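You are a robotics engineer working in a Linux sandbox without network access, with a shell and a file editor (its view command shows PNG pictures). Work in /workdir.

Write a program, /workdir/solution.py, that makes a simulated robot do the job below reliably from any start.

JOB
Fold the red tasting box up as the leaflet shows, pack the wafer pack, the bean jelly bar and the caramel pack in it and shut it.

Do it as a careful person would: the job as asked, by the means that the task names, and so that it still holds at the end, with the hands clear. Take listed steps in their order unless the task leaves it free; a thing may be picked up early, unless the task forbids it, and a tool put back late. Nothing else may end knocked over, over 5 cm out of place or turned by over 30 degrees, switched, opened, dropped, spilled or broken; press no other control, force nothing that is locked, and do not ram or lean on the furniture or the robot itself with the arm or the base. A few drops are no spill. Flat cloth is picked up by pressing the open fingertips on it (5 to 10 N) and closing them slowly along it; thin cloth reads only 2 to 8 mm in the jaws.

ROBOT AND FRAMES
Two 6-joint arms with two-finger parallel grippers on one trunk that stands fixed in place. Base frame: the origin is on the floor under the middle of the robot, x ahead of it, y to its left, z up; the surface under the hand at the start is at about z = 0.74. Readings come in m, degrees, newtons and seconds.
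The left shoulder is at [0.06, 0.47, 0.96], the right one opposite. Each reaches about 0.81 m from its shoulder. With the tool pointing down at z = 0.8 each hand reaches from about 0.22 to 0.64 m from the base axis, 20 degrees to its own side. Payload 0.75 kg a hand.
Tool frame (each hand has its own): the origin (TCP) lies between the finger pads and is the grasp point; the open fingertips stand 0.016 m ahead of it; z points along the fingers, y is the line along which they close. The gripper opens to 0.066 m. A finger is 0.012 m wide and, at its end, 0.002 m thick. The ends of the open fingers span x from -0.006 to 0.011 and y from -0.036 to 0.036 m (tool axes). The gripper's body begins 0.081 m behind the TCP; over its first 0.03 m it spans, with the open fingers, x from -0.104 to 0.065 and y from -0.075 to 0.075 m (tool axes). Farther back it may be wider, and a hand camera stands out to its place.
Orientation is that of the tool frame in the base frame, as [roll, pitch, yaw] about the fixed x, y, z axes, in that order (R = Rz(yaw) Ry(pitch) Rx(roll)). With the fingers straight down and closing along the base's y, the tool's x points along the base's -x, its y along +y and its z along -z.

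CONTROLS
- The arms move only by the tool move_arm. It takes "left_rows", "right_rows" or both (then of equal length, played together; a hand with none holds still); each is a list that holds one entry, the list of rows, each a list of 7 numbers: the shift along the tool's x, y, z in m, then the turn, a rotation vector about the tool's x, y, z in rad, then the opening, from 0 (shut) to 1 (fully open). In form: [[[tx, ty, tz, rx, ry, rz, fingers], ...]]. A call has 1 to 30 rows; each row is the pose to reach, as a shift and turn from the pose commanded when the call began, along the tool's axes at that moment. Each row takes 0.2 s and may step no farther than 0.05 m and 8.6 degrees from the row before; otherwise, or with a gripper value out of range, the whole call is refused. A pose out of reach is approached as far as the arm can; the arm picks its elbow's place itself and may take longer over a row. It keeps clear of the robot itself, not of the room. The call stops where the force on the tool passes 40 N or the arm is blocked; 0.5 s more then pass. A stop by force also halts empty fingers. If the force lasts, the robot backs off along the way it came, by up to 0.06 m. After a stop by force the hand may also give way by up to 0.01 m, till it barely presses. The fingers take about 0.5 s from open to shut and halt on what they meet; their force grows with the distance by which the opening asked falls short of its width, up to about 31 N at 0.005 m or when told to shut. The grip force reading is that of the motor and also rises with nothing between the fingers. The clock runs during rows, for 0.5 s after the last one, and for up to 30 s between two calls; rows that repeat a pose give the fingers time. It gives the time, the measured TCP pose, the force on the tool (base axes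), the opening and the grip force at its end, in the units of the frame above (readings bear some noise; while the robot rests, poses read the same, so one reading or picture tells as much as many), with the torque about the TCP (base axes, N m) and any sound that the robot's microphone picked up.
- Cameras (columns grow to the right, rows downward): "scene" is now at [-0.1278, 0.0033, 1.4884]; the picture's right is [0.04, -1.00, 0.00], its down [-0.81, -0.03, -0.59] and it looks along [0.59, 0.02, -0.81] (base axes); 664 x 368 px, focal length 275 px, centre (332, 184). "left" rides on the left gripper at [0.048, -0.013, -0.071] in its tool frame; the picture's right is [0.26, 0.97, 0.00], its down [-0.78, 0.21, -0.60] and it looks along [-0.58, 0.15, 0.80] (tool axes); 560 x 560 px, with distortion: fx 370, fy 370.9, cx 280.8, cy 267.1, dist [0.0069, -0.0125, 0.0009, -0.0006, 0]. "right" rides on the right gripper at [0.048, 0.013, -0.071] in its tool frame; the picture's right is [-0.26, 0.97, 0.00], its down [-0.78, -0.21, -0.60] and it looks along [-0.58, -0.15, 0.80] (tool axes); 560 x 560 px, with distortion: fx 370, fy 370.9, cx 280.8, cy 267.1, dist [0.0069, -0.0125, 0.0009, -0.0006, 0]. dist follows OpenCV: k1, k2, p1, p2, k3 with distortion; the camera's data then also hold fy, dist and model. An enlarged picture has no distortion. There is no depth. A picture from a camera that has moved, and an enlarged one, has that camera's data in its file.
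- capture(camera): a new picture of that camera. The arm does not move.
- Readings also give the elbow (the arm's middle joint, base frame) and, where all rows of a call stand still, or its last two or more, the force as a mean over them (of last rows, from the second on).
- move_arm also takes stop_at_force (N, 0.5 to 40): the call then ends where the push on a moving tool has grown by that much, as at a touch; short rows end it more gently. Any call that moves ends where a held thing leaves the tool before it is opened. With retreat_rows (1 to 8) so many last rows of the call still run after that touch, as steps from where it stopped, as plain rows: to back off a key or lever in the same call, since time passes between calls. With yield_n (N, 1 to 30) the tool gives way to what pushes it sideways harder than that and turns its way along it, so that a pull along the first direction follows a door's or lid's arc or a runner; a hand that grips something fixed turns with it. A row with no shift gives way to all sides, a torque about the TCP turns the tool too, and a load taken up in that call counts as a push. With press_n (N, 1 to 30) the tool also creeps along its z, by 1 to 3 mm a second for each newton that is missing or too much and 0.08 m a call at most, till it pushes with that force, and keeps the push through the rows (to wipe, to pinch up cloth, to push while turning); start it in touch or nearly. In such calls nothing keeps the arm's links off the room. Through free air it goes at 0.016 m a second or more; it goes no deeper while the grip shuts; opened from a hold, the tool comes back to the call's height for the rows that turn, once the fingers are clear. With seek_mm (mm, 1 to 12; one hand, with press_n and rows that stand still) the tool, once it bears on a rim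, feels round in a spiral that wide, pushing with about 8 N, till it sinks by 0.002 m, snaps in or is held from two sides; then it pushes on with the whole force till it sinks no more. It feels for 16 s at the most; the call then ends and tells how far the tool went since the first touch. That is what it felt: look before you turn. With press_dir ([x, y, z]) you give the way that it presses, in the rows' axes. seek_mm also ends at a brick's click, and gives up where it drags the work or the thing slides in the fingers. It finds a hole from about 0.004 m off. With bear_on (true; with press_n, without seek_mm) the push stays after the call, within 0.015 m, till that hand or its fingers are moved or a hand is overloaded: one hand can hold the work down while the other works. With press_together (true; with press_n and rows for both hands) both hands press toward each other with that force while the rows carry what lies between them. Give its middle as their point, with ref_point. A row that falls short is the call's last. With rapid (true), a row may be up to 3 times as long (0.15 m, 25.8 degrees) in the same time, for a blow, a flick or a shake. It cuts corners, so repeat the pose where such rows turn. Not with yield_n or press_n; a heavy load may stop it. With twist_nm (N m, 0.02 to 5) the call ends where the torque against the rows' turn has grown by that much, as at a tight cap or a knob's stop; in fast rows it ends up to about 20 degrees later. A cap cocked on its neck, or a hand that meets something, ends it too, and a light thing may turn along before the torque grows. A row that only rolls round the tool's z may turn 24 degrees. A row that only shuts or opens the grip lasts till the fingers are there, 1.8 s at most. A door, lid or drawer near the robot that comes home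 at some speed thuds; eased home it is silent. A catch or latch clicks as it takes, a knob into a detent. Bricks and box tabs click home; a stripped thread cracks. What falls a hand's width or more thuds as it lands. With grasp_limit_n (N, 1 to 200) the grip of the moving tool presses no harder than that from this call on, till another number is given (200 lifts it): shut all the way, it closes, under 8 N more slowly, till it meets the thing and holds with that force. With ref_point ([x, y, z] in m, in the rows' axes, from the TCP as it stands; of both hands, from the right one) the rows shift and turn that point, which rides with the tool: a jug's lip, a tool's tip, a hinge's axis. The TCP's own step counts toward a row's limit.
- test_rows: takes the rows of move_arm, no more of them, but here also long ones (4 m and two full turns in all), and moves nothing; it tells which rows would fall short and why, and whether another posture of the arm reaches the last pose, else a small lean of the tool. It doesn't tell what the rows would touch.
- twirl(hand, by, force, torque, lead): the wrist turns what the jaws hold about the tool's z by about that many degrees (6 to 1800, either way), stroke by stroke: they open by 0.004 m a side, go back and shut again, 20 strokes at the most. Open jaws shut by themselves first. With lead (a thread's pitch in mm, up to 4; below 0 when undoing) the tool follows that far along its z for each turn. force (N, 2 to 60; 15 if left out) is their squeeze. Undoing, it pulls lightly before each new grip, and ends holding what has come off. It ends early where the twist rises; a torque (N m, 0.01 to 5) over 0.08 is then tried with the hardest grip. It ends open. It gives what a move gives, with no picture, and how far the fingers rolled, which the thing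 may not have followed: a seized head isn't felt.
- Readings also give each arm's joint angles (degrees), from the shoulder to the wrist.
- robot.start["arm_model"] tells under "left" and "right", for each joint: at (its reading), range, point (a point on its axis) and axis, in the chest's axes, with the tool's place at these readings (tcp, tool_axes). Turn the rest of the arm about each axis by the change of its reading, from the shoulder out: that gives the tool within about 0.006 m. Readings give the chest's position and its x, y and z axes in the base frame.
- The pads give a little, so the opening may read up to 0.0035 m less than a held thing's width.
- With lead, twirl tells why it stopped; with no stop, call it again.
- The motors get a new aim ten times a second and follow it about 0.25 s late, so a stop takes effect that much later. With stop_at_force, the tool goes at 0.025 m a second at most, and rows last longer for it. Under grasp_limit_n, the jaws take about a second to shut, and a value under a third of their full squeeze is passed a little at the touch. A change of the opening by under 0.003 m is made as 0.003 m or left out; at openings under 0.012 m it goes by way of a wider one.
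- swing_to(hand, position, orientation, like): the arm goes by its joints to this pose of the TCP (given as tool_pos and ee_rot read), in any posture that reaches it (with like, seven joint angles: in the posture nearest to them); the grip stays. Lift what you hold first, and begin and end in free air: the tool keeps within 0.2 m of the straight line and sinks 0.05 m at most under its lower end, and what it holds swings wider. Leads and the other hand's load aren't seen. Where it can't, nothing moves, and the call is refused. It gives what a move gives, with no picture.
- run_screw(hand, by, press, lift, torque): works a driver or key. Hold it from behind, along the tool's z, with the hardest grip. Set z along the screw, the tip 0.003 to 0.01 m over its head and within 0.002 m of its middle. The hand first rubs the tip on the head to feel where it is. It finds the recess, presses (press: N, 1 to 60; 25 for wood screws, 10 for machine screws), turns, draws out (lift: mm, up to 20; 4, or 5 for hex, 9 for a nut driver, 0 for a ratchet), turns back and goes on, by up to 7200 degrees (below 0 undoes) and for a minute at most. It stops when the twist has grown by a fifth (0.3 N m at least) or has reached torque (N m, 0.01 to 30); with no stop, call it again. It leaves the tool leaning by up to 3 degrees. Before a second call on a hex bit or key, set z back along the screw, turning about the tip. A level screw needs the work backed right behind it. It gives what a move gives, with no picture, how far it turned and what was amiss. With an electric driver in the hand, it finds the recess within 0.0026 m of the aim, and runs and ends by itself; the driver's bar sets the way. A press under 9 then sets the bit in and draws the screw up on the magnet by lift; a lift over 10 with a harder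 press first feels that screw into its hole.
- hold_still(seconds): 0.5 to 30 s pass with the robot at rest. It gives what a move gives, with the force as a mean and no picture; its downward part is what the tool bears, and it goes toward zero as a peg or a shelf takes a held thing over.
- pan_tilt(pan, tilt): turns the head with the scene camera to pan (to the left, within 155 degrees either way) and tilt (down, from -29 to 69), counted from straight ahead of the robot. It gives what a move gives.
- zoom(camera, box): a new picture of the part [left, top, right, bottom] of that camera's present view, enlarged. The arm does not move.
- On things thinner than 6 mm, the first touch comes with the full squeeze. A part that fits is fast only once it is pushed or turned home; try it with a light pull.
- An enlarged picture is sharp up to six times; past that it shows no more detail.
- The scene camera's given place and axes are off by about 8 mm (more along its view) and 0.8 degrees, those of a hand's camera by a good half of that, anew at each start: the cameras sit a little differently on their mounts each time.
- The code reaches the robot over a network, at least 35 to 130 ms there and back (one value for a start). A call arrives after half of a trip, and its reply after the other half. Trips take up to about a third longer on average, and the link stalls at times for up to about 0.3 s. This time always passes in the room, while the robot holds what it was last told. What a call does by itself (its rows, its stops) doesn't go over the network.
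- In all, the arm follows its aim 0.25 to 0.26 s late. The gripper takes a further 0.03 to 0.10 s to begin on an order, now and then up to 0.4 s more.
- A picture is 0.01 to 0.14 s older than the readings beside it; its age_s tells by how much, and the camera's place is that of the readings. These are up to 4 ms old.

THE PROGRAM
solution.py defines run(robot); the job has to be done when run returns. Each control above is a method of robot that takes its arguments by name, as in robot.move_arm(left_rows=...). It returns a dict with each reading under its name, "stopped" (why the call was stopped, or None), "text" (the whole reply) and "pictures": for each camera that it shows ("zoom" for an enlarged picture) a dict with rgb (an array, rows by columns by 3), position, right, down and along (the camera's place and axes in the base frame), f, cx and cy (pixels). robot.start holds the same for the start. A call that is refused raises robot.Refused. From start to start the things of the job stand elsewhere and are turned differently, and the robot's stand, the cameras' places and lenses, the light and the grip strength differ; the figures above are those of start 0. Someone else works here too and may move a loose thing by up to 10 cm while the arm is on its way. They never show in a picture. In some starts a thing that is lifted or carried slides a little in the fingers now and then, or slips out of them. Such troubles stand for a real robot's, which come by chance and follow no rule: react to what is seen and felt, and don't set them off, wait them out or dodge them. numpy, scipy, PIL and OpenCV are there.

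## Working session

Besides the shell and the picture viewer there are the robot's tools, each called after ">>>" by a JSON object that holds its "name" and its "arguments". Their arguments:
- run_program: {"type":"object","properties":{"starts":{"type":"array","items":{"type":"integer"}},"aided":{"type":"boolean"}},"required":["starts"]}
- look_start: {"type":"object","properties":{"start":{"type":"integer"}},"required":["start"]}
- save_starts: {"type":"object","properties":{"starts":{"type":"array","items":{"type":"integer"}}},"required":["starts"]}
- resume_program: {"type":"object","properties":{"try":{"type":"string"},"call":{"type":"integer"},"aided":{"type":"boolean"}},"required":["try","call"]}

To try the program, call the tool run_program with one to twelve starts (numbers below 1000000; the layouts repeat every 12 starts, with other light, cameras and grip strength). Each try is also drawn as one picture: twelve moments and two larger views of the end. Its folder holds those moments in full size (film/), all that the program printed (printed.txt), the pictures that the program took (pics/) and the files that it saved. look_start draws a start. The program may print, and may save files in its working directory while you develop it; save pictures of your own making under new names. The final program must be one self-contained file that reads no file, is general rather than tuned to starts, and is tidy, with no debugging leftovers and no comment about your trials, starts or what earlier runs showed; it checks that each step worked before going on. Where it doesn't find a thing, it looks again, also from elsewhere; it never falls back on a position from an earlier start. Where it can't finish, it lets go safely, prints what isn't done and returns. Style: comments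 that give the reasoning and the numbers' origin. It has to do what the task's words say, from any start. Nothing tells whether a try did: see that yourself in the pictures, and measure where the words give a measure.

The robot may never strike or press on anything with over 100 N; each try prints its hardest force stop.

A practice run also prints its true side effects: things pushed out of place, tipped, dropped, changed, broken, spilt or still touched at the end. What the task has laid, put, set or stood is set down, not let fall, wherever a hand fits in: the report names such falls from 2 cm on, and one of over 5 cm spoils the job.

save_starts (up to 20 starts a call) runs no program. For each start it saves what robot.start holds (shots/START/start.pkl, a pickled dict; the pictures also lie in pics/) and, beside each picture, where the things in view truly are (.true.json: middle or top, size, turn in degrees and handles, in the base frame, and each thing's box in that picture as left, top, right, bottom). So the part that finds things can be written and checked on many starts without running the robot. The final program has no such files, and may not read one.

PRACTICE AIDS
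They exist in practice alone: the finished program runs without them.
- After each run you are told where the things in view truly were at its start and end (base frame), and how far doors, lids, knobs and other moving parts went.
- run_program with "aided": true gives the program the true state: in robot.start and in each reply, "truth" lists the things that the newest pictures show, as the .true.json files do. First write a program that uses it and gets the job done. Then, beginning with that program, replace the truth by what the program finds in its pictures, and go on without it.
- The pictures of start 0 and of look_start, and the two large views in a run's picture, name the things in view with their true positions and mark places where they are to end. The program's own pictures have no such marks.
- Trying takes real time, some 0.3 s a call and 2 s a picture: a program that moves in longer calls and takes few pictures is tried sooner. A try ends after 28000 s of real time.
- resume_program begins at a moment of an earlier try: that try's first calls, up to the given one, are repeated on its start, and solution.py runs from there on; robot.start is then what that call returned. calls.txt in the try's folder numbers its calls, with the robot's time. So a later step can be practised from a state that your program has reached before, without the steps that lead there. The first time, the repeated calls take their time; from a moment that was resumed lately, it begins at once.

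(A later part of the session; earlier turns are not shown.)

>>> {"name": "run_program", "arguments": {"starts": [5,0,1,2,3,4], "aided": true}}

```text
start 5: the program ran to its end; ended at 676 s after 438 calls; force stops 0; side effects: none; picture: runs/055_start5/film.png
truly, at the start (base frame, m): red tasting box middle [0.399, 0.015, 0.741], turned -6.0 degrees; wafer pack middle [0.604, -0.246, 0.75], turned 32.0 degrees; red tasting box inside top [0.399, 0.017, 0.743], turned -6.0 degrees; bean jelly bar middle [0.367, -0.227, 0.75], turned -24.0 degrees; caramel pack middle [0.348, 0.454, 0.749], turned -6.0 degrees; red tasting box inner wall middle [0.383, -0.146, 0.741], turned to 0.0 degrees (shut 90.0, open 0.0); red tasting box wall top middle [0.385, -0.118, 0.741], turned to -0.0 degrees (shut 90.0, open 0.0); red tasting box front wall middle [0.388, -0.091, 0.741], turned to -0.0 degrees (shut 90.0, open 0.0); red tasting box left front ear middle [0.273, -0.08, 0.741], turned to -0.0 degrees (shut 90.0, open 0.0); red tasting box right front ear middle [0.504, -0.104, 0.741], turned to -0.0 degrees (shut 90.0, open 0.0); red tasting box left back ear middle [0.295, 0.132, 0.741], turned to 0.0 degrees (shut 90.0, open 0.0); red tasting box back wall middle [0.41, 0.121, 0.741], turned to -0.0 degrees (shut 90.0, open 0.0); red tasting box left lid wing middle [0.316, 0.235, 0.741], turned to 0.0 degrees (shut 90.0, open 0.0); red tasting box lid middle [0.421, 0.221, 0.741], turned to 0.0 degrees (shut 90.0, open 0.0); red tasting box left side middle [0.284, 0.027, 0.741], turned to 0.0 degrees (shut 90.0, open 0.0); red tasting box right side middle [0.515, 0.003, 0.741], turned to 0.0 degrees (shut 90.0, open 0.0)
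truly, at the end (base frame, m): red tasting box middle [0.35, 0.038, 0.741], turned 2.0 degrees; wafer pack middle [0.604, -0.246, 0.75], turned 32.0 degrees; red tasting box inside top [0.35, 0.04, 0.743], turned 2.0 degrees; bean jelly bar middle [0.367, -0.227, 0.75], turned -24.0 degrees; caramel pack middle [0.348, 0.454, 0.749], turned -6.0 degrees; short divider middle [0.307, -0.47, 0.762], turned -90.0 degrees; short divider middle [0.343, -0.47, 0.762], turned -90.0 degrees; short divider middle [0.379, -0.47, 0.762], turned -90.0 degrees; short divider stand middle [0.343, -0.47, 0.748], turned -90.0 degrees; red tasting box lid flap middle [0.339, 0.342, 0.742], turned to 0.2 degrees (shut 90.0, open 0.0); clear cover middle [0.52, -0.47, 0.775], turned -90.0 degrees; red tasting box lid middle [0.342, 0.245, 0.742], turned to -0.1 degrees (shut 90.0, open 0.0); red tasting box left lid wing middle [0.236, 0.244, 0.742], turned to 0.2 degrees (shut 90.0, open 0.0); red tasting box right lid wing middle [0.448, 0.252, 0.742], turned to 0.2 degrees (shut 90.0, open 0.0); long divider middle [0.317, -0.76, 0.762], turned -90.0 degrees; long divider middle [0.353, -0.76, 0.762], turned -90.0 degrees
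truly, parts that move: red tasting box inner wall turns from 90 (shut) to 0 (open) degrees: 0 at the start, 0 to 0.1 on the way, 0.1 at the end; red tasting box wall top turns from 90 (shut) to 0 (open) degrees: -0 at the start, -0.1 to -0 on the way, -0 at the end; red tasting box front wall turns from 90 (shut) to 0 (open) degrees: -0 at the start, -0 to 0.6 on the way, 0.2 at the end; red tasting box left front ear turns from 90 (shut) to 0 (open) degrees: -0 at the start, -28.7 to -0 on the way, -13.6 at the end; red tasting box right front ear turns from 90 (shut) to 0 (open) degrees: -0 at the start, -0 to 0.5 on the way, 0.4 at the end; red tasting box left back ear turns from 90 (shut) to 0 (open) degrees: 0 at the start, -28.7 to 0.1 on the way, -13.6 at the end; red tasting box back wall turns from 90 (shut) to 0 (open) degrees: -0 at the start, -0.7 to 0.2 on the way, 0.1 at the end; red tasting box left lid wing turns from 90 (shut) to 0 (open) degrees: 0 at the start, 0 to 0.2 on the way, 0.2 at the end
103 >403,21,-5.5  off +3.3,+6.2,+0.4
113 shift>423,23,-1.5 
129 fold_side>424,22,-1.4 N=6
144 fold_side>428,24,-1.5 N=39
159 fold_side>428,24,-1.4 N=87 nb=-13 nf=-14
170 shift>353,42,0.3 
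189 fold_side>350,45,2.0 
208 fold_side>349,47,3.1 
218 shift>355,38,-0.2 
234 fold_side>353,40,1.3 
253 fold_side>351,42,2.5 
272 fold_side>348,45,4.1 
282 shift>354,41,1.7 
297 fold_side>352,44,3.2 
308 shift>354,40,0.1 
327 fold_side>352,43,1.7 
346 fold_side>349,45,3.6 
356 shift>356,38,0.4 
372 fold_side>355,42,1.8 
391 fold_side>353,44,3.1 
402 shift>356,40,-0.1 
419 fold_side>356,41,1.3 
438 fold_side>354,44,2.6 
Stopped: folding the far side has not worked. Not done: sides, ears, front wall, lid and back wall, packing, shutting.

start 0: the program ran to its end; ended at 681 s after 440 calls; force stops 0; side effects: none; picture: runs/055_start0/film.png
truly, at the start (base frame, m): red tasting box middle [0.473, -0.003, 0.741], turned 2.0 degrees; wafer pack middle [0.492, -0.274, 0.75], turned -8.0 degrees; red tasting box inside top [0.473, -0.001, 0.743], turned 2.0 degrees; bean jelly bar middle [0.348, -0.263, 0.75], turned 17.0 degrees; caramel pack middle [0.549, 0.433, 0.749], turned -29.0 degrees; red tasting box left lid wing middle [0.36, 0.204, 0.741], turned to 0.0 degrees (shut 90.0, open 0.0); red tasting box left back ear middle [0.353, 0.099, 0.741], turned to 0.0 degrees (shut 90.0, open 0.0); red tasting box lid middle [0.466, 0.204, 0.741], turned to 0.0 degrees (shut 90.0, open 0.0); red tasting box back wall middle [0.469, 0.103, 0.741], turned to -0.0 degrees (shut 90.0, open 0.0); red tasting box lid flap middle [0.463, 0.3, 0.741], turned to 0.0 degrees (shut 90.0, open 0.0); red tasting box left side middle [0.356, -0.007, 0.741], turned to 0.0 degrees (shut 90.0, open 0.0); red tasting box right lid wing middle [0.572, 0.21, 0.741], turned to 0.0 degrees (shut 90.0, open 0.0); red tasting box right back ear middle [0.585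, 0.106, 0.741], turned to 0.0 degrees (shut 90.0, open 0.0); red tasting box left front ear middle [0.36, -0.114, 0.741], turned to -0.0 degrees (shut 90.0, open 0.0); red tasting box right side middle [0.589, 0.0, 0.741], turned to 0.0 degrees (shut 90.0, open 0.0); red tasting box inner wall middle [0.478, -0.165, 0.741], turned to 0.0 degrees (shut 90.0, open 0.0)
truly, at the end (base frame, m): red tasting box middle [0.358, 0.048, 0.741], turned 4.0 degrees; wafer pack middle [0.492, -0.274, 0.75], turned -8.0 degrees; red tasting box inside top [0.358, 0.049, 0.743], turned 4.0 degrees; bean jelly bar middle [0.348, -0.263, 0.75], turned 17.0 degrees; caramel pack middle [0.549, 0.433, 0.749], turned -29.0 degrees; short divider middle [0.307, -0.47, 0.762], turned -90.0 degrees; short divider middle [0.343, -0.47, 0.762], turned -90.0 degrees; short divider middle [0.379, -0.47, 0.762], turned -90.0 degrees; short divider stand middle [0.343, -0.47, 0.748], turned -90.0 degrees; red tasting box lid flap middle [0.335, 0.351, 0.742], turned to 0.1 degrees (shut 90.0, open 0.0); clear cover middle [0.52, -0.47, 0.775], turned -90.0 degrees; red tasting box lid middle [0.342, 0.254, 0.742], turned to -0.0 degrees (shut 90.0, open 0.0); red tasting box left lid wing middle [0.237, 0.25, 0.742], turned to 0.1 degrees (shut 90.0, open 0.0); red tasting box right lid wing middle [0.448, 0.265, 0.742], turned to 0.1 degrees (shut 90.0, open 0.0); long divider middle [0.317, -0.76, 0.762], turned -90.0 degrees; long divider middle [0.353, -0.76, 0.762], turned -90.0 degrees
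truly, parts that move: red tasting box left lid wing turns from 90 (shut) to 0 (open) degrees: 0 at the start, 0 to 0.1 on the way, 0.1 at the end; red tasting box left back ear turns from 90 (shut) to 0 (open) degrees: 0 at the start, -31 to 0.1 on the way, -14.8 at the end; red tasting box lid turns from 90 (shut) to 0 (open) degrees: 0 at the start, -0.2 to 0.2 on the way, -0 at the end; red tasting box back wall turns from 90 (shut) to 0 (open) degrees: -0 at the start, -0.4 to 0.5 on the way, 0 at the end; red tasting box lid flap turns from 90 (shut) to 0 (open) degrees: 0 at the start, 0 to 0.1 on the way, 0.1 at the end; red tasting box left side turns from 90 (shut) to 0 (open) degrees: 0 at the start, 0 to 147.4 on the way, 87.8 at the end; red tasting box right lid wing turns from 90 (shut) to 0 (open) degrees: 0 at the start, 0 to 0.1 on the way, 0.1 at the end; red tasting box right back ear turns from 90 (shut) to 0 (open) degrees: 0 at the start, 0 to 0.8 on the way, 0.8 at the end
103 >468,-3,1.2  off -4.8,+0.1,-0.6
113 shift>435,15,0.0 
131 fold_side>435,15,0.1 N=5
146 fold_side>442,18,-0.8 N=25
156 shift>429,18,-0.3 
171 fold_side>430,18,-0.2 N=87 nb=-15 nf=-15
182 shift>355,40,0.2 
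199 fold_side>354,43,1.9 
215 fold_side>352,45,3.6 
226 shift>355,41,-0.1 
244 fold_side>354,44,1.7 
261 fold_side>352,47,3.6 
272 shift>355,39,0.3 
290 fold_side>355,42,2.1 
309 fold_side>353,44,3.5 
320 shift>355,39,0.1 
337 fold_side>353,42,1.7 
352 fold_side>350,44,3.0 
363 shift>356,35,0.1 
379 fold_side>354,38,1.9 
395 fold_side>352,41,3.6 
406 shift>356,44,0.3 
424 fold_side>355,46,2.2 
440 fold_side>354,48,3.8 
Stopped: folding the far side has not worked. Not done: sides, ears, front wall, lid and back wall, packing, shutting.

start 1: the program ran to its end; ended at 1068 s after 579 calls; force stops 0; side effects: none; picture: runs/055_start1/film.png
truly, at the start (base frame, m): red tasting box middle [0.407, -0.027, 0.741], turned -1.0 degrees; wafer pack middle [0.614, -0.233, 0.75], turned -3.0 degrees; red tasting box inside top [0.407, -0.025, 0.743], turned -1.0 degrees; bean jelly bar middle [0.329, -0.254, 0.75], turned -39.0 degrees; caramel pack middle [0.553, 0.384, 0.749], turned 27.0 degrees; red tasting box left back ear middle [0.292, 0.08, 0.741], turned to 0.0 degrees (shut 90.0, open 0.0); red tasting box left lid wing middle [0.304, 0.185, 0.741], turned to 0.0 degrees (shut 90.0, open 0.0); red tasting box back wall middle [0.408, 0.079, 0.741], turned to -0.0 degrees (shut 90.0, open 0.0); red tasting box lid middle [0.41, 0.18, 0.741], turned to 0.0 degrees (shut 90.0, open 0.0); red tasting box left front ear middle [0.29, -0.133, 0.741], turned to -0.0 degrees (shut 90.0, open 0.0); red tasting box left side middle [0.291, -0.026, 0.741], turned to 0.0 degrees (shut 90.0, open 0.0); red tasting box lid flap middle [0.411, 0.277, 0.741], turned to 0.0 degrees (shut 90.0, open 0.0); red tasting box right lid wing middle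 [0.516, 0.182, 0.741], turned to 0.0 degrees (shut 90.0, open 0.0); red tasting box front wall middle [0.406, -0.133, 0.741], turned to -0.0 degrees (shut 90.0, open 0.0); red tasting box right back ear middle [0.524, 0.077, 0.741], turned to 0.0 degrees (shut 90.0, open 0.0); red tasting box wall top middle [0.405, -0.161, 0.741], turned to -0.0 degrees (shut 90.0, open 0.0)
truly, at the end (base frame, m): red tasting box middle [0.379, 0.011, 0.741], turned 1.0 degrees; wafer pack middle [0.614, -0.233, 0.75], turned -3.0 degrees; red tasting box inside top [0.379, 0.012, 0.743], turned 1.0 degrees; bean jelly bar middle [0.329, -0.254, 0.75], turned -39.0 degrees; caramel pack middle [0.553, 0.384, 0.749], turned 27.0 degrees; short divider middle [0.307, -0.47, 0.762], turned -90.0 degrees; short divider middle [0.343, -0.47, 0.762], turned -90.0 degrees; short divider middle [0.379, -0.47, 0.762], turned -90.0 degrees; short divider stand middle [0.343, -0.47, 0.748], turned -90.0 degrees; red tasting box lid flap middle [0.375, 0.242, 0.889], turned to 68.9 degrees (shut 90.0, open 0.0); clear cover middle [0.52, -0.47, 0.775], turned -90.0 degrees; red tasting box left lid wing middle [0.289, 0.178, 0.838], turned to 89.4 degrees (shut 90.0, open 0.0); red tasting box lid middle [0.376, 0.189, 0.822], turned to -0.8 degrees (shut 90.0, open 0.0); red tasting box right lid wing middle [0.464, 0.181, 0.838], turned to 88.2 degrees (shut 90.0, open 0.0); long divider middle [0.317, -0.76, 0.762], turned -90.0 degrees; long divider middle [0.353, -0.76, 0.762], turned -90.0 degrees
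truly, parts that move: red tasting box left back ear turns from 90 (shut) to 0 (open) degrees: 0 at the start, -36.4 to 146.7 on the way, 86.9 at the end; red tasting box left lid wing turns from 90 (shut) to 0 (open) degrees: 0 at the start, 0 to 156.9 on the way, 89.4 at the end; red tasting box back wall turns from 90 (shut) to 0 (open) degrees: -0 at the start, -2.4 to 50.3 on the way, 40.2 at the end; red tasting box lid turns from 90 (shut) to 0 (open) degrees: 0 at the start, -2.2 to 1.6 on the way, -0.8 at the end; red tasting box left front ear turns from 90 (shut) to 0 (open) degrees: -0 at the start, -36.5 to 146.6 on the way, 89.6 at the end; red tasting box left side turns from 90 (shut) to 0 (open) degrees: 0 at the start, 0 to 148.6 on the way, 89.4 at the end; red tasting box lid flap turns from 90 (shut) to 0 (open) degrees: 0 at the start, -6.1 to 127 on the way, 68.9 at the end; red tasting box right lid wing turns from 90 (shut) to 0 (open) degrees: 0 at the start, 0 to 147.9 on the way, 88.2 at the end
103 >411,-23,-0.3  off +4.5,+4.9,+0.5
113 shift>427,13,0.6 
131 fold_side>429,13,0.7 N=6
146 fold_side>436,16,-0.3 N=28
161 fold_side>436,16,-0.3 N=88 nb=-18 nf=-18
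172 shift>356,40,-0.3 
191 fold_side>354,42,1.0 
210 fold_side>351,45,2.6 
221 shift>355,39,0.3 
240 fold_side>352,42,1.8 
259 fold_side>350,44,3.1 
269 shift>354,38,0.5 
288 fold_side>352,40,1.8 F=6
303 fold_side>350,43,3.2 F=39
313 shift>355,38,0.5 
328 fold_side>353,40,1.6 F=87 fb=-13 ff=-13
339 shift>377,13,0.3 
356 fold_ear>377,14,0.2 nb=86
373 fold_ear>377,15,0.3 fb=86
390 fold_ear>377,15,0.3 nf=84
407 fold_ear>376,14,0.1 ff=85
427 raise_fron>377,15,0.2 fr=48 rim=16 in=13 ERR rim+8 in-6
446 roll_front>377,14,0.3 
486 fold_lid_p>379,13,0.1 nw=69 fw=69 fl=69
501 overbend_w>380,13,-0.1 nw=94
516 overbend_w>383,17,1.1 fw=89
534 raise_back>384,15,1.4 bk=40 nw=90
put_in: the wafer pack has been moved; looking again
543 put_in>383,15,1.4 
put_in: the wafer pack has been moved; looking again
552 put_in>383,15,1.4 
put_in: the wafer pack has been moved; looking again
561 put_in>383,15,1.4 
put_in: the wafer pack has been moved; looking again
570 put_in>383,15,1.5 
put_in: the wafer pack has been moved; looking again
579 put_in>384,15,1.4 
Stopped: packing the wafer pack has not worked. Not done: packing, shutting.

start 2: the program ran to its end; ended at 721 s after 467 calls; force stops 1, the hardest at 40 N; side effects: none; picture: runs/055_start2/film.png
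truly, at the start (base frame, m): red tasting box middle [0.452, 0.098, 0.741], turned 0.0 degrees; wafer pack middle [0.537, -0.266, 0.75], turned 5.0 degrees; red tasting box inside top [0.452, 0.1, 0.743], turned 0.0 degrees; bean jelly bar middle [0.379, -0.227, 0.75], turned -17.0 degrees; caramel pack middle [0.451, 0.53, 0.749], turned 34.0 degrees; red tasting box left back ear middle [0.336, 0.204, 0.741], turned to 0.0 degrees (shut 90.0, open 0.0); red tasting box left front ear middle [0.336, -0.009, 0.741], turned to -0.0 degrees (shut 90.0, open 0.0); red tasting box inner wall middle [0.452, -0.063, 0.741], turned to 0.0 degrees (shut 90.0, open 0.0); red tasting box back wall middle [0.452, 0.205, 0.741], turned to -0.0 degrees (shut 90.0, open 0.0); red tasting box wall top middle [0.452, -0.036, 0.741], turned to -0.0 degrees (shut 90.0, open 0.0); red tasting box left lid wing middle [0.346, 0.309, 0.741], turned to 0.0 degrees (shut 90.0, open 0.0); red tasting box front wall middle [0.452, -0.008, 0.741], turned to -0.0 degrees (shut 90.0, open 0.0); red tasting box left side middle [0.336, 0.098, 0.741], turned to 0.0 degrees (shut 90.0, open 0.0); red tasting box lid middle [0.451, 0.306, 0.741], turned to 0.0 degrees (shut 90.0, open 0.0); red tasting box right back ear middle [0.568, 0.204, 0.741], turned to 0.0 degrees (shut 90.0, open 0.0); red tasting box lid flap middle [0.451, 0.402, 0.741], turned to 0.0 degrees (shut 90.0, open 0.0)
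truly, at the end (base frame, m): red tasting box middle [0.356, 0.038, 0.741], turned 1.0 degrees; wafer pack middle [0.537, -0.266, 0.75], turned 5.0 degrees; red tasting box inside top [0.356, 0.04, 0.743], turned 1.0 degrees; bean jelly bar middle [0.379, -0.227, 0.75], turned -17.0 degrees; caramel pack middle [0.451, 0.53, 0.749], turned 34.0 degrees; short divider middle [0.307, -0.47, 0.762], turned -90.0 degrees; short divider middle [0.343, -0.47, 0.762], turned -90.0 degrees; short divider middle [0.379, -0.47, 0.762], turned -90.0 degrees; short divider stand middle [0.343, -0.47, 0.748], turned -90.0 degrees; red tasting box lid flap middle [0.349, 0.342, 0.742], turned to 0.2 degrees (shut 90.0, open 0.0); clear cover middle [0.52, -0.47, 0.775], turned -90.0 degrees; red tasting box lid middle [0.351, 0.245, 0.742], turned to -0.1 degrees (shut 90.0, open 0.0); red tasting box left lid wing middle [0.245, 0.246, 0.742], turned to 0.1 degrees (shut 90.0, open 0.0); red tasting box right lid wing middle [0.457, 0.251, 0.742], turned to 0.1 degrees (shut 90.0, open 0.0); long divider middle [0.317, -0.76, 0.762], turned -90.0 degrees; long divider middle [0.353, -0.76, 0.762], turned -90.0 degrees
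truly, parts that move: red tasting box left back ear turns from 90 (shut) to 0 (open) degrees: 0 at the start, -35.4 to 0.1 on the way, -17.4 at the end; red tasting box left front ear turns from 90 (shut) to 0 (open) degrees: -0 at the start, -35.5 to 0.3 on the way, -17.4 at the end; red tasting box inner wall turns from 90 (shut) to 0 (open) degrees: 0 at the start, 0 to 0.1 on the way, 0 at the end; red tasting box back wall turns from 90 (shut) to 0 (open) degrees: -0 at the start, -0.2 to 0.2 on the way, 0.1 at the end; red tasting box wall top turns from 90 (shut) to 0 (open) degrees: -0 at the start, -0.1 to -0 on the way, -0.1 at the end; red tasting box left lid wing turns from 90 (shut) to 0 (open) degrees: 0 at the start, 0 to 0.2 on the way, 0.1 at the end; red tasting box front wall turns from 90 (shut) to 0 (open) degrees: -0 at the start, -0 to 0.5 on the way, 0.3 at the end; red tasting box left side turns from 90 (shut) to 0 (open) degrees: 0 at the start, 0 to 148.4 on the way, 88.1 at the end
103 >449,100,-0.0  off -3.1,+1.3,-0.3
113 shift>432,37,-0.3 
123 shift>428,25,-0.4 
142 fold_side>429,26,-0.3 N=5
157 fold_side>436,29,-0.8 N=22
167 shift>430,23,-0.5 
182 fold_side>430,24,-0.4 N=88 nb=-17 nf=-18
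193 shift>356,38,0.3 
212 fold_side>355,41,1.2 
231 fold_side>353,43,2.5 
250 fold_side>351,45,3.6 
261 shift>355,42,1.5 
280 fold_side>353,44,2.4 
299 fold_side>351,44,3.6 
310 shift>356,41,0.8 
328 fold_side>358,44,2.1 
345 fold_side>356,46,3.7 
356 shift>355,41,1.2 
375 fold_side>353,43,2.7 
394 fold_side>352,45,3.8 
405 shift>355,42,0.4 
424 fold_side>353,43,1.3 
443 fold_side>350,44,2.7 
453 shift>356,38,0.1 
fold_side: stopped in row 2 (right hand): the force on the tool passed its limit at 40 N (the readings are from after the stop); the commanded pose is now the measured one; looking again
467 fold_side>353,40,1.1 
Stopped: folding the far side has not worked. Not done: sides, ears, front wall, lid and back wall, packing, shutting.

start 3: the program ran to its end; ended at 920 s after 423 calls; force stops 0; side effects: taster front is still touched; taster roll is still touched; taster inner is still touched; taster left dust is still touched; picture: runs/055_start3/film.png
truly, at the start (base frame, m): red tasting box middle [0.426, 0.019, 0.741], turned 23.0 degrees; wafer pack middle [0.552, -0.27, 0.75], turned 4.0 degrees; red tasting box inside top [0.426, 0.021, 0.743], turned 23.0 degrees; bean jelly bar middle [0.394, -0.242, 0.75], turned -25.0 degrees; caramel pack middle [0.487, 0.396, 0.749], turned -10.0 degrees; red tasting box left front ear middle [0.36, -0.125, 0.741], turned to -0.0 degrees (shut 90.0, open 0.0); red tasting box inner wall middle [0.488, -0.13, 0.741], turned to -0.0 degrees (shut 90.0, open 0.0); red tasting box wall top middle [0.478, -0.105, 0.741], turned to -0.0 degrees (shut 90.0, open 0.0); red tasting box front wall middle [0.467, -0.079, 0.741], turned to -0.0 degrees (shut 90.0, open 0.0); red tasting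 box left side middle [0.319, -0.025, 0.741], turned to 0.0 degrees (shut 90.0, open 0.0); red tasting box lid middle [0.347, 0.21, 0.741], turned to -0.0 degrees (shut 90.0, open 0.0); red tasting box left lid wing middle [0.248, 0.173, 0.741], turned to 0.0 degrees (shut 90.0, open 0.0); red tasting box back wall middle [0.386, 0.117, 0.741], turned to -0.0 degrees (shut 90.0, open 0.0); red tasting box left back ear middle [0.279, 0.072, 0.741], turned to 0.0 degrees (shut 90.0, open 0.0); red tasting box lid flap middle [0.31, 0.3, 0.741], turned to 0.0 degrees (shut 90.0, open 0.0); red tasting box right front ear middle [0.575, -0.036, 0.741], turned to -0.0 degrees (shut 90.0, open 0.0)
truly, at the end (base frame, m): red tasting box middle [0.295, -0.386, 0.929], turned 0.0 degrees; wafer pack middle [0.552, -0.27, 0.75], turned 4.0 degrees; red tasting box inside top [0.295, -0.384, 0.929], turned 0.0 degrees; bean jelly bar middle [0.394, -0.242, 0.75], turned -25.0 degrees; caramel pack middle [0.487, 0.396, 0.749], turned -10.0 degrees; red tasting box front wall middle [0.29, -0.463, 0.999], turned to 29.0 degrees (shut 90.0, open 0.0); red tasting box wall top middle [0.289, -0.474, 1.024], turned to 17.3 degrees (shut 90.0, open 0.0); red tasting box inner wall middle [0.288, -0.451, 1.034], turned to 83.5 degrees (shut 90.0, open 0.0); red tasting box right front ear middle [0.354, -0.436, 1.001], turned to 86.0 degrees (shut 90.0, open 0.0); red tasting box left front ear middle [0.228, -0.436, 0.992], turned to 87.1 degrees (shut 90.0, open 0.0); red tasting box right side middle [0.387, -0.372, 0.954], turned to 86.1 degrees (shut 90.0, open 0.0); red tasting box left side middle [0.202, -0.371, 0.944], turned to 88.3 degrees (shut 90.0, open 0.0);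 red tasting box right back ear middle [0.362, -0.306, 0.907], turned to 84.3 degrees (shut 90.0, open 0.0); red tasting box left back ear middle [0.232, -0.306, 0.899], turned to 85.4 degrees (shut 90.0, open 0.0); red tasting box back wall middle [0.299, -0.299, 0.868], turned to 2.5 degrees (shut 90.0, open 0.0); short divider middle [0.307, -0.47, 0.762], turned -90.0 degrees
truly, parts that move: red tasting box left front ear turns from 90 (shut) to 0 (open) degrees: -0 at the start, -38.5 to 147.2 on the way, 87.1 at the end; red tasting box inner wall turns from 90 (shut) to 0 (open) degrees: -0 at the start, -0 to 134.6 on the way, 83.5 at the end; red tasting box wall top turns from 90 (shut) to 0 (open) degrees: -0 at the start, -10.7 to 60.2 on the way, 17.3 at the end; red tasting box front wall turns from 90 (shut) to 0 (open) degrees: -0 at the start, -0.1 to 90.6 on the way, 29 at the end; red tasting box left side turns from 90 (shut) to 0 (open) degrees: 0 at the start, 0 to 149.1 on the way, 88.3 at the end; red tasting box lid turns from 90 (shut) to 0 (open) degrees: -0 at the start, -0.5 to 3.4 on the way, 2.2 at the end; red tasting box left lid wing turns from 90 (shut) to 0 (open) degrees: 0 at the start, 0 to 0.2 on the way, 0.1 at the end; red tasting box back wall turns from 90 (shut) to 0 (open) degrees: -0 at the start, -0.3 to 16.5 on the way, 2.5 at the end
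103 >430,21,22.8  off +3.5,+2.1,+0.2
113 shift>425,18,6.2 
123 shift>430,17,1.7 
140 fold_side>433,16,2.0 N=5
155 fold_side>439,21,1.3 N=27
170 fold_side>440,20,1.3 N=88 nb=-19 nf=-18
181 shift>354,36,-0.7 
200 fold_side>352,37,0.6 F=6
215 fold_side>350,41,1.7 F=42 ERR F+4
230 fold_side>349,42,2.1 F=88 fb=-15 ff=-14
241 shift>379,12,-0.1 
258 fold_ear>379,12,-0.0 nb=88
275 fold_ear>378,12,0.2 fb=85
292 fold_ear>378,12,0.2 nf=84
309 fold_ear>379,11,0.2 ff=85
329 raise_fron>380,12,0.3 fr=47 rim=15 in=16 ERR rim+10 in-9
352 roll_front>380,34,0.5 rim=-10 in=45 ERR rim-10 in+12
363 shift>376,13,-0.2  ERR rim-10 in+11
386 roll_front>375,8,0.4 rim=60 in=48 ERR rim+27 in-24
411 roll_front>426,-447,15.4 N=27 F=23 nb=-2 fb=63 nf=25 ff=52 fr=57 rim=-3 in=2 bk=-10 lid=-8 nw=-28 fw=31 ERR N-61 F-63 nb-88 fb-21 nf-62 ff-34 fr+29 rim-21 in-82 bk-13 lid-10 nw-28 fw+31 +128.4,-76.0,+17.1
shift: the left hand cannot reach [ 0.33 -0.2   0.89]; looking again
414 shift>433,-461,15.6 N=22 F=32 fb=78 nf=19 ff=42 fr=49 bk=-5 nw=-23 ERR N-66 F-55 nb-87 fb-7 nf-68 ff-45 fr+21 rim-20 in-83 bk-8 lid-13 nw-24 fw+30 fl-5 +135.0,-89.9,+17.2
shift: the left hand cannot reach [ 0.34 -0.22  0.89]; looking again
417 shift>432,-459,15.3 rim=11 in=-11 ERR N-67 F-54 nb-88 fb-4 nf-69 ff-43 fr+19 rim-6 in-95 bk-7 lid-14 nw-21 fw+32 fl-6 +134.5,-88.2,+16.9
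shift: the left hand cannot reach [ 0.34 -0.21  0.89]; looking again
420 shift>431,-457,15.6 ff=48 ERR N-66 F-57 nb-86 fb-8 nf-67 ff-38 fr+22 rim-9 in-95 bk-6 lid-16 nw-20 fw+31 fl-6 +133.4,-86.7,+17.0
shift: the left hand cannot reach [ 0.34 -0.21  0.89]; looking again
423 shift>431,-457,15.6 rim=0 in=-3 ERR N-66 F-56 nb-85 fb-7 nf-67 ff-41 fr+21 rim-17 in-86 bk-5 lid-17 nw-22 fw+30 +133.7,-86.6,+17.1
Stopped: the box cannot be brought into reach. Not done: front wall, lid and back wall, packing, shutting.

start 4: the program ran to its end; ended at 624 s after 396 calls; force stops 0; side effects: none; picture: runs/055_start4/film.png
truly, at the start (base frame, m): red tasting box middle [0.427, 0.09, 0.741], turned 20.0 degrees; wafer pack middle [0.466, -0.214, 0.75], turned 3.0 degrees; red tasting box inside top [0.426, 0.092, 0.743], turned 20.0 degrees; bean jelly bar middle [0.321, -0.263, 0.75], turned 3.0 degrees; caramel pack middle [0.577, 0.488, 0.749], turned 0.0 degrees; red tasting box left back ear middle [0.282, 0.15, 0.741], turned to 0.0 degrees (shut 90.0, open 0.0); red tasting box back wall middle [0.391, 0.19, 0.741], turned to -0.0 degrees (shut 90.0, open 0.0); red tasting box left side middle [0.318, 0.051, 0.741], turned to 0.0 degrees (shut 90.0, open 0.0); red tasting box left lid wing middle [0.256, 0.252, 0.741], turned to 0.0 degrees (shut 90.0, open 0.0); red tasting box lid middle [0.357, 0.285, 0.741], turned to 0.0 degrees (shut 90.0, open 0.0); red tasting box left front ear middle [0.354, -0.05, 0.741], turned to -0.0 degrees (shut 90.0, open 0.0); red tasting box right back ear middle [0.5, 0.229, 0.741], turned to 0.0 degrees (shut 90.0, open 0.0); red tasting box right lid wing middle [0.455, 0.324, 0.741], turned to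 0.0 degrees (shut 90.0, open 0.0); red tasting box lid flap middle [0.324, 0.376, 0.741], turned to 0.0 degrees (shut 90.0, open 0.0); red tasting box right side middle [0.536, 0.129, 0.741], turned to 0.0 degrees (shut 90.0, open 0.0); red tasting box front wall middle [0.463, -0.01, 0.741], turned to -0.0 degrees (shut 90.0, open 0.0)
truly, at the end (base frame, m): red tasting box middle [0.352, 0.042, 0.741], turned 3.0 degrees; wafer pack middle [0.466, -0.214, 0.75], turned 3.0 degrees; red tasting box inside top [0.352, 0.044, 0.743], turned 3.0 degrees; bean jelly bar middle [0.321, -0.263, 0.75], turned 3.0 degrees; caramel pack middle [0.577, 0.488, 0.749], turned 0.0 degrees; short divider middle [0.307, -0.47, 0.762], turned -90.0 degrees; short divider middle [0.343, -0.47, 0.762], turned -90.0 degrees; short divider middle [0.379, -0.47, 0.762], turned -90.0 degrees; short divider stand middle [0.343, -0.47, 0.748], turned -90.0 degrees; red tasting box lid flap middle [0.334, 0.345, 0.742], turned to 0.2 degrees (shut 90.0, open 0.0); clear cover middle [0.52, -0.47, 0.775], turned -90.0 degrees; red tasting box lid middle [0.34, 0.249, 0.742], turned to -0.0 degrees (shut 90.0, open 0.0); red tasting box left lid wing middle [0.234, 0.246, 0.742], turned to 0.4 degrees (shut 90.0, open 0.0); red tasting box right lid wing middle [0.445, 0.258, 0.742], turned to 0.2 degrees (shut 90.0, open 0.0); long divider middle [0.317, -0.76, 0.762], turned -90.0 degrees; long divider middle [0.353, -0.76, 0.762], turned -90.0 degrees
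truly, parts that move: red tasting box left back ear turns from 90 (shut) to 0 (open) degrees: 0 at the start, -39.5 to 0.1 on the way, -19.3 at the end; red tasting box back wall turns from 90 (shut) to 0 (open) degrees: -0 at the start, -0.7 to 0.2 on the way, 0 at the end; red tasting box left side turns from 90 (shut) to 0 (open) degrees: 0 at the start, 0 to 149.4 on the way, 88.1 at the end; red tasting box left lid wing turns from 90 (shut) to 0 (open) degrees: 0 at the start, 0 to 0.5 on the way, 0.4 at the end; red tasting box lid turns from 90 (shut) to 0 (open) degrees: 0 at the start, -0.2 to 0.1 on the way, -0 at the end; red tasting box left front ear turns from 90 (shut) to 0 (open) degrees: -0 at the start, -39.5 to 0.1 on the way, -19.4 at the end; red tasting box right back ear turns from 90 (shut) to 0 (open) degrees: 0 at the start, 0 to 0.9 on the way, 0.9 at the end; red tasting box right lid wing turns from 90 (shut) to 0 (open) degrees: 0 at the start, 0 to 0.2 on the way, 0.2 at the end
103 >426,95,20.3  off -1.7,+4.3,+0.4
113 shift>431,24,1.8 
129 fold_side>431,24,1.9 N=5
144 fold_side>438,28,0.6 N=22
159 fold_side>440,27,0.6 N=88 nb=-18 nf=-19
170 shift>354,43,0.0 
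185 fold_side>353,45,1.0 
201 fold_side>351,47,2.4 
217 fold_side>350,50,4.1 
227 shift>356,39,0.5 
243 fold_side>354,41,1.5 
258 fold_side>353,41,2.6 
275 fold_side>352,43,4.0 
286 shift>354,40,-0.1 
301 fold_side>353,43,0.8 
317 fold_side>352,45,2.5 
334 fold_side>351,47,3.9 
345 shift>354,39,-0.1 
362 fold_side>354,42,1.4 
377 fold_side>353,44,2.3 
396 fold_side>351,46,3.8 
Stopped: folding the far side has not worked. Not done: sides, ears, front wall, lid and back wall, packing, shutting.
```

```bash
cd /workdir; sed -n '/^182 /,/^200 /p' runs/055_start3/log.txt | cut -c1-170; echo; sed -n '/^171 /,/^189 /p' runs/055_start5/log.txt | cut -c1-170; echo;  sed -n '/^183 /,/^199 /p' runs/055_start0/log.txt | cut -c1-170; echo; sed -n '/^171 /,/^185 /p' runs/055_start4/log.txt | cut -c1-170; echo near;  sed -n '/^114 /,/^129 /p' runs/055_start4/log.txt | cut -c1-170
```

```text
182 swing<enter R e0,0,0 w35.3 g0.2 F10 | 350,34,-1.0 
183 swing<enter L e-1,0,1 w34.7 g0.0 F14 | 350,34,-1.0 
184 send<enter L e1,0,0 w44.8 g0.0 F3 R e0,0,0 w38.3 g0.0 F10 | 350,34,-1.0 
185 window<has_moved | 350,34,-1.0 
186 send<press R e0,1,1 w38.3 g0.1 F25 | 350,34,-1.0 
187 send<braced L e-1,2,0 w47.2 g7.5 F17 R e-1,1,0 w38.3 g0.0 F24 | 350,34,-1.0 
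188 send<braced L e-3,6,-6 w47.2 g8.4 F27 R e-3,2,1 w38.3 g0.6 F24 | 348,35,0.3 F=10
189 send<braced L e-3,6,-5 w47.2 g8.2 F27 R e-3,2,1 w38.3 g0.0 F25 | 348,35,0.3 F=13
190 send<braced L e-3,6,-6 w47.2 g8.0 F27 R e-3,2,1 w38.3 g0.2 F25 | 348,36,0.4 
191 send<braced L e-4,7,-5 w47.2 g7.9 F27 R e-3,2,1 w38.3 g0.3 F25 | 348,36,0.4 F=16
192 send<braced L e-4,7,-4 w47.2 g8.1 F26 R e-3,2,1 w38.3 g0.3 F25 | 348,36,0.4 F=20
193 wait<prise | 348,36,0.5 
194 send<braced L e-1,1,1 w44.8 g0.0 F15 R e-3,1,1 w38.3 g0.6 F27 | 348,36,0.4 F=6
195 send<unpress R e-3,0,-2 w38.3 g0.1 F7 | 348,36,0.4 
196 send<park L e-1,1,-2 w44.8 g0.1 F16 | 348,36,0.4 
197 swing<park L e0,0,1 w44.8 g0.2 F8 | 348,36,0.4 
198 send<park R e-1,-2,-3 w38.3 g0.1 F12 | 348,36,0.4 
199 swing<park R e-1,0,2 w38.3 g0.0 F7 | 349,36,0.5 
200 window<zoom | 349,36,0.5 

171 swing<enter R e-1,-1,-1 w35.2 g0.1 F11 | 349,37,-0.2 
172 swing<enter L e0,0,0 w34.8 g0.1 F14 | 349,37,-0.2 
173 send<enter L e1,2,3 w44.7 g0.0 F4 R e0,-2,1 w38.2 g0.1 F7 | 349,37,-0.2 
174 window<has_moved | 349,37,-0.2 
175 send<press R e-1,-1,-1 w38.2 g0.1 F29 | 349,37,-0.1 
176 send<braced L e-2,0,0 w46.7 g6.7 F19 R e-1,0,-1 w38.2 g0.1 F33 | 349,37,-0.1 
177 send<braced L e-5,6,-9 w47.1 g8.4 F26 R e-2,1,-1 w41.3 g0.2 F29 | 346,39,1.7 F=7
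178 send<braced L e-5,6,-9 w47.0 g7.5 F24 R e-2,1,-1 w41.4 g0.9 F33 | 346,39,1.7 
179 send<braced L e-5,6,-9 w46.9 g7.4 F25 R e-2,1,-1 w41.4 g0.4 F34 | 346,39,1.7 
180 send<braced L e-5,6,-6 w46.6 g5.7 F22 R e-2,1,-1 w41.3 g0.6 F33 | 346,39,1.7 F=10
181 send<braced L e-5,6,-5 w47.3 g8.0 F21 R e-2,1,-1 w41.3 g0.5 F31 | 346,39,1.7 F=13
182 wait<prise | 346,40,1.7 F=14
183 send<braced L e0,0,4 w44.7 g0.1 F14 R e-1,1,-1 w41.1 g0.1 F29 | 346,39,1.5 F=0
184 send<unpress R e-1,1,-2 w41.3 g0.0 F6 | 347,39,1.5 
185 send<park L e-2,-1,-5 w44.7 g0.0 F14 | 347,39,1.5 
186 swing<park L e0,0,2 w44.7 g0.2 F7 | 347,39,1.5 
187 send<park R e-1,4,-1 w41.3 g0.0 F12 | 347,39,1.5 
188 swing<park R e-1,0,2 w41.3 g0.1 F7 | 347,39,1.6 
189 window<zoom | 347,39,1.6 

183 swing<enter R e0,0,0 w35.4 g0.1 F11 | 359,39,0.6 
184 swing<enter L e-1,1,1 w35.0 g0.0 F13 | 359,39,0.7 
185 send<enter L e0,1,2 w44.9 g0.0 F4 R e0,-1,0 w38.5 g0.1 F9 | 359,39,0.7 
186 window<has_moved | 359,39,0.7 
187 send<press R e0,0,-1 w38.5 g0.5 F26 | 359,39,0.7 
188 send<braced L e-2,0,1 w46.9 g6.1 F21 R e0,-1,-1 w38.5 g0.4 F25 | 359,39,0.7 
189 send<braced L e-5,6,-9 w47.7 g9.2 F29 R e-3,0,-1 w38.5 g0.0 F27 | 356,41,2.3 F=5
190 send<braced L e-5,7,-8 w47.7 g8.9 F19 R e-3,0,-1 w38.5 g0.3 F29 | 356,42,2.5 F=6
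191 send<braced L e-43,-23,-9 w44.9 g0.0 F10 R e-3,0,-1 w38.5 g0.5 F28 | 357,42,2.6 F=1
192 wait<prise | 358,42,2.4 
193 send<braced L e3,0,3 w44.9 g0.0 F7 R e-1,1,-1 w38.5 g0.4 F26 | 358,42,2.5 
194 send<unpress R e-1,1,-2 w38.5 g0.0 F6 | 358,42,2.5 
195 send<park L e0,-2,-4 w44.9 g0.1 F16 | 358,42,2.5 
196 swing<park L e0,-1,2 w44.9 g0.1 F7 | 358,42,2.5 
197 send<park R e-2,1,-2 w38.5 g0.0 F12 | 358,42,2.5 
198 swing<park R e-1,0,1 w38.5 g0.1 F8 | 359,42,2.6 
199 window<zoom | 359,42,2.6 

171 swing<enter R e-1,0,0 w34.7 g0.0 F10 | 355,40,-0.5 
172 swing<enter L e-1,0,0 w35.0 g0.1 F15 | 355,40,-0.5 
173 send<enter L e0,1,1 w45.4 g0.1 F4 R e-1,-1,-1 w39.8 g0.0 F9 | 355,40,-0.5 
174 window<has_moved | 355,40,-0.5 
175 send<press R e0,-1,-1 w39.7 g0.0 F26 | 355,40,-0.5 
176 send<braced L e-2,0,1 w48.5 g8.8 F25 R e0,-1,-1 w39.7 g0.0 F27 | 355,40,-0.5 
177 send<braced L e-14,2,-10 w44.5 g0.0 F12 R e-2,1,-1 w40.2 g0.2 F26 | 353,42,1.1 
178 wait<prise | 353,41,0.8 
179 send<braced L e2,2,1 w44.5 g0.0 F6 R e-1,0,-1 w40.2 g0.9 F26 | 354,41,0.6 
180 send<unpress R e-1,1,0 w39.8 g0.0 F6 | 354,41,0.6 
181 send<park L e-1,-1,-2 w44.5 g0.1 F17 | 354,41,0.6 
182 swing<park L e0,0,2 w44.5 g0.1 F9 | 354,41,0.6 
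183 send<park R e-1,1,0 w39.8 g0.0 F11 | 354,41,0.6 
184 swing<park R e-1,1,2 w39.8 g0.1 F7 | 354,41,0.3 
185 window<zoom | 354,41,0.3 
near
114 swing<enter L e-1,0,0 w19.8 g0.1 F12 | 432,19,1.3 
115 swing<enter R e-1,0,0 w19.8 g0.1 F10 | 432,19,1.3 
116 send<enter L e0,2,0 w40.0 g0.1 F13 R e-1,-1,0 w44.6 g0.0 F4 | 432,19,1.3 
117 window<has_moved | 432,19,1.3 
118 send<press L e1,2,-2 w40.0 g0.1 F26 | 432,19,1.3 
119 send<braced L e1,1,-2 w40.0 g0.0 F32 R e3,-1,1 w49.1 g7.9 F25 | 432,19,1.3 
120 send<braced L e1,1,-2 w40.0 g0.1 F32 R e3,0,-2 w49.0 g7.5 F27 | 432,19,1.3 N=15
121 send<braced L e1,1,-2 w40.0 g0.0 F29 R e2,0,-2 w49.1 g7.7 F25 | 432,19,1.3 N=20
122 wait<prise | 432,19,1.4 
123 send<braced L e1,2,-2 w39.8 g0.1 F23 R e-1,-1,-3 w45.4 g0.1 F13 | 432,19,1.4 N=5
124 send<unpress L e1,0,-2 w40.0 g0.0 F5 | 432,19,1.4 
125 send<park L e-1,-4,-1 w40.0 g0.0 F13 | 432,19,1.4 
126 swing<park L e0,0,2 w40.0 g0.1 F8 | 432,19,1.4 
127 send<park R e0,0,-3 w45.4 g0.0 F8 | 432,19,1.4 
128 swing<park R e0,0,2 w45.4 g0.0 F7 | 433,19,1.6 
129 window<zoom | 433,19,1.6 
```

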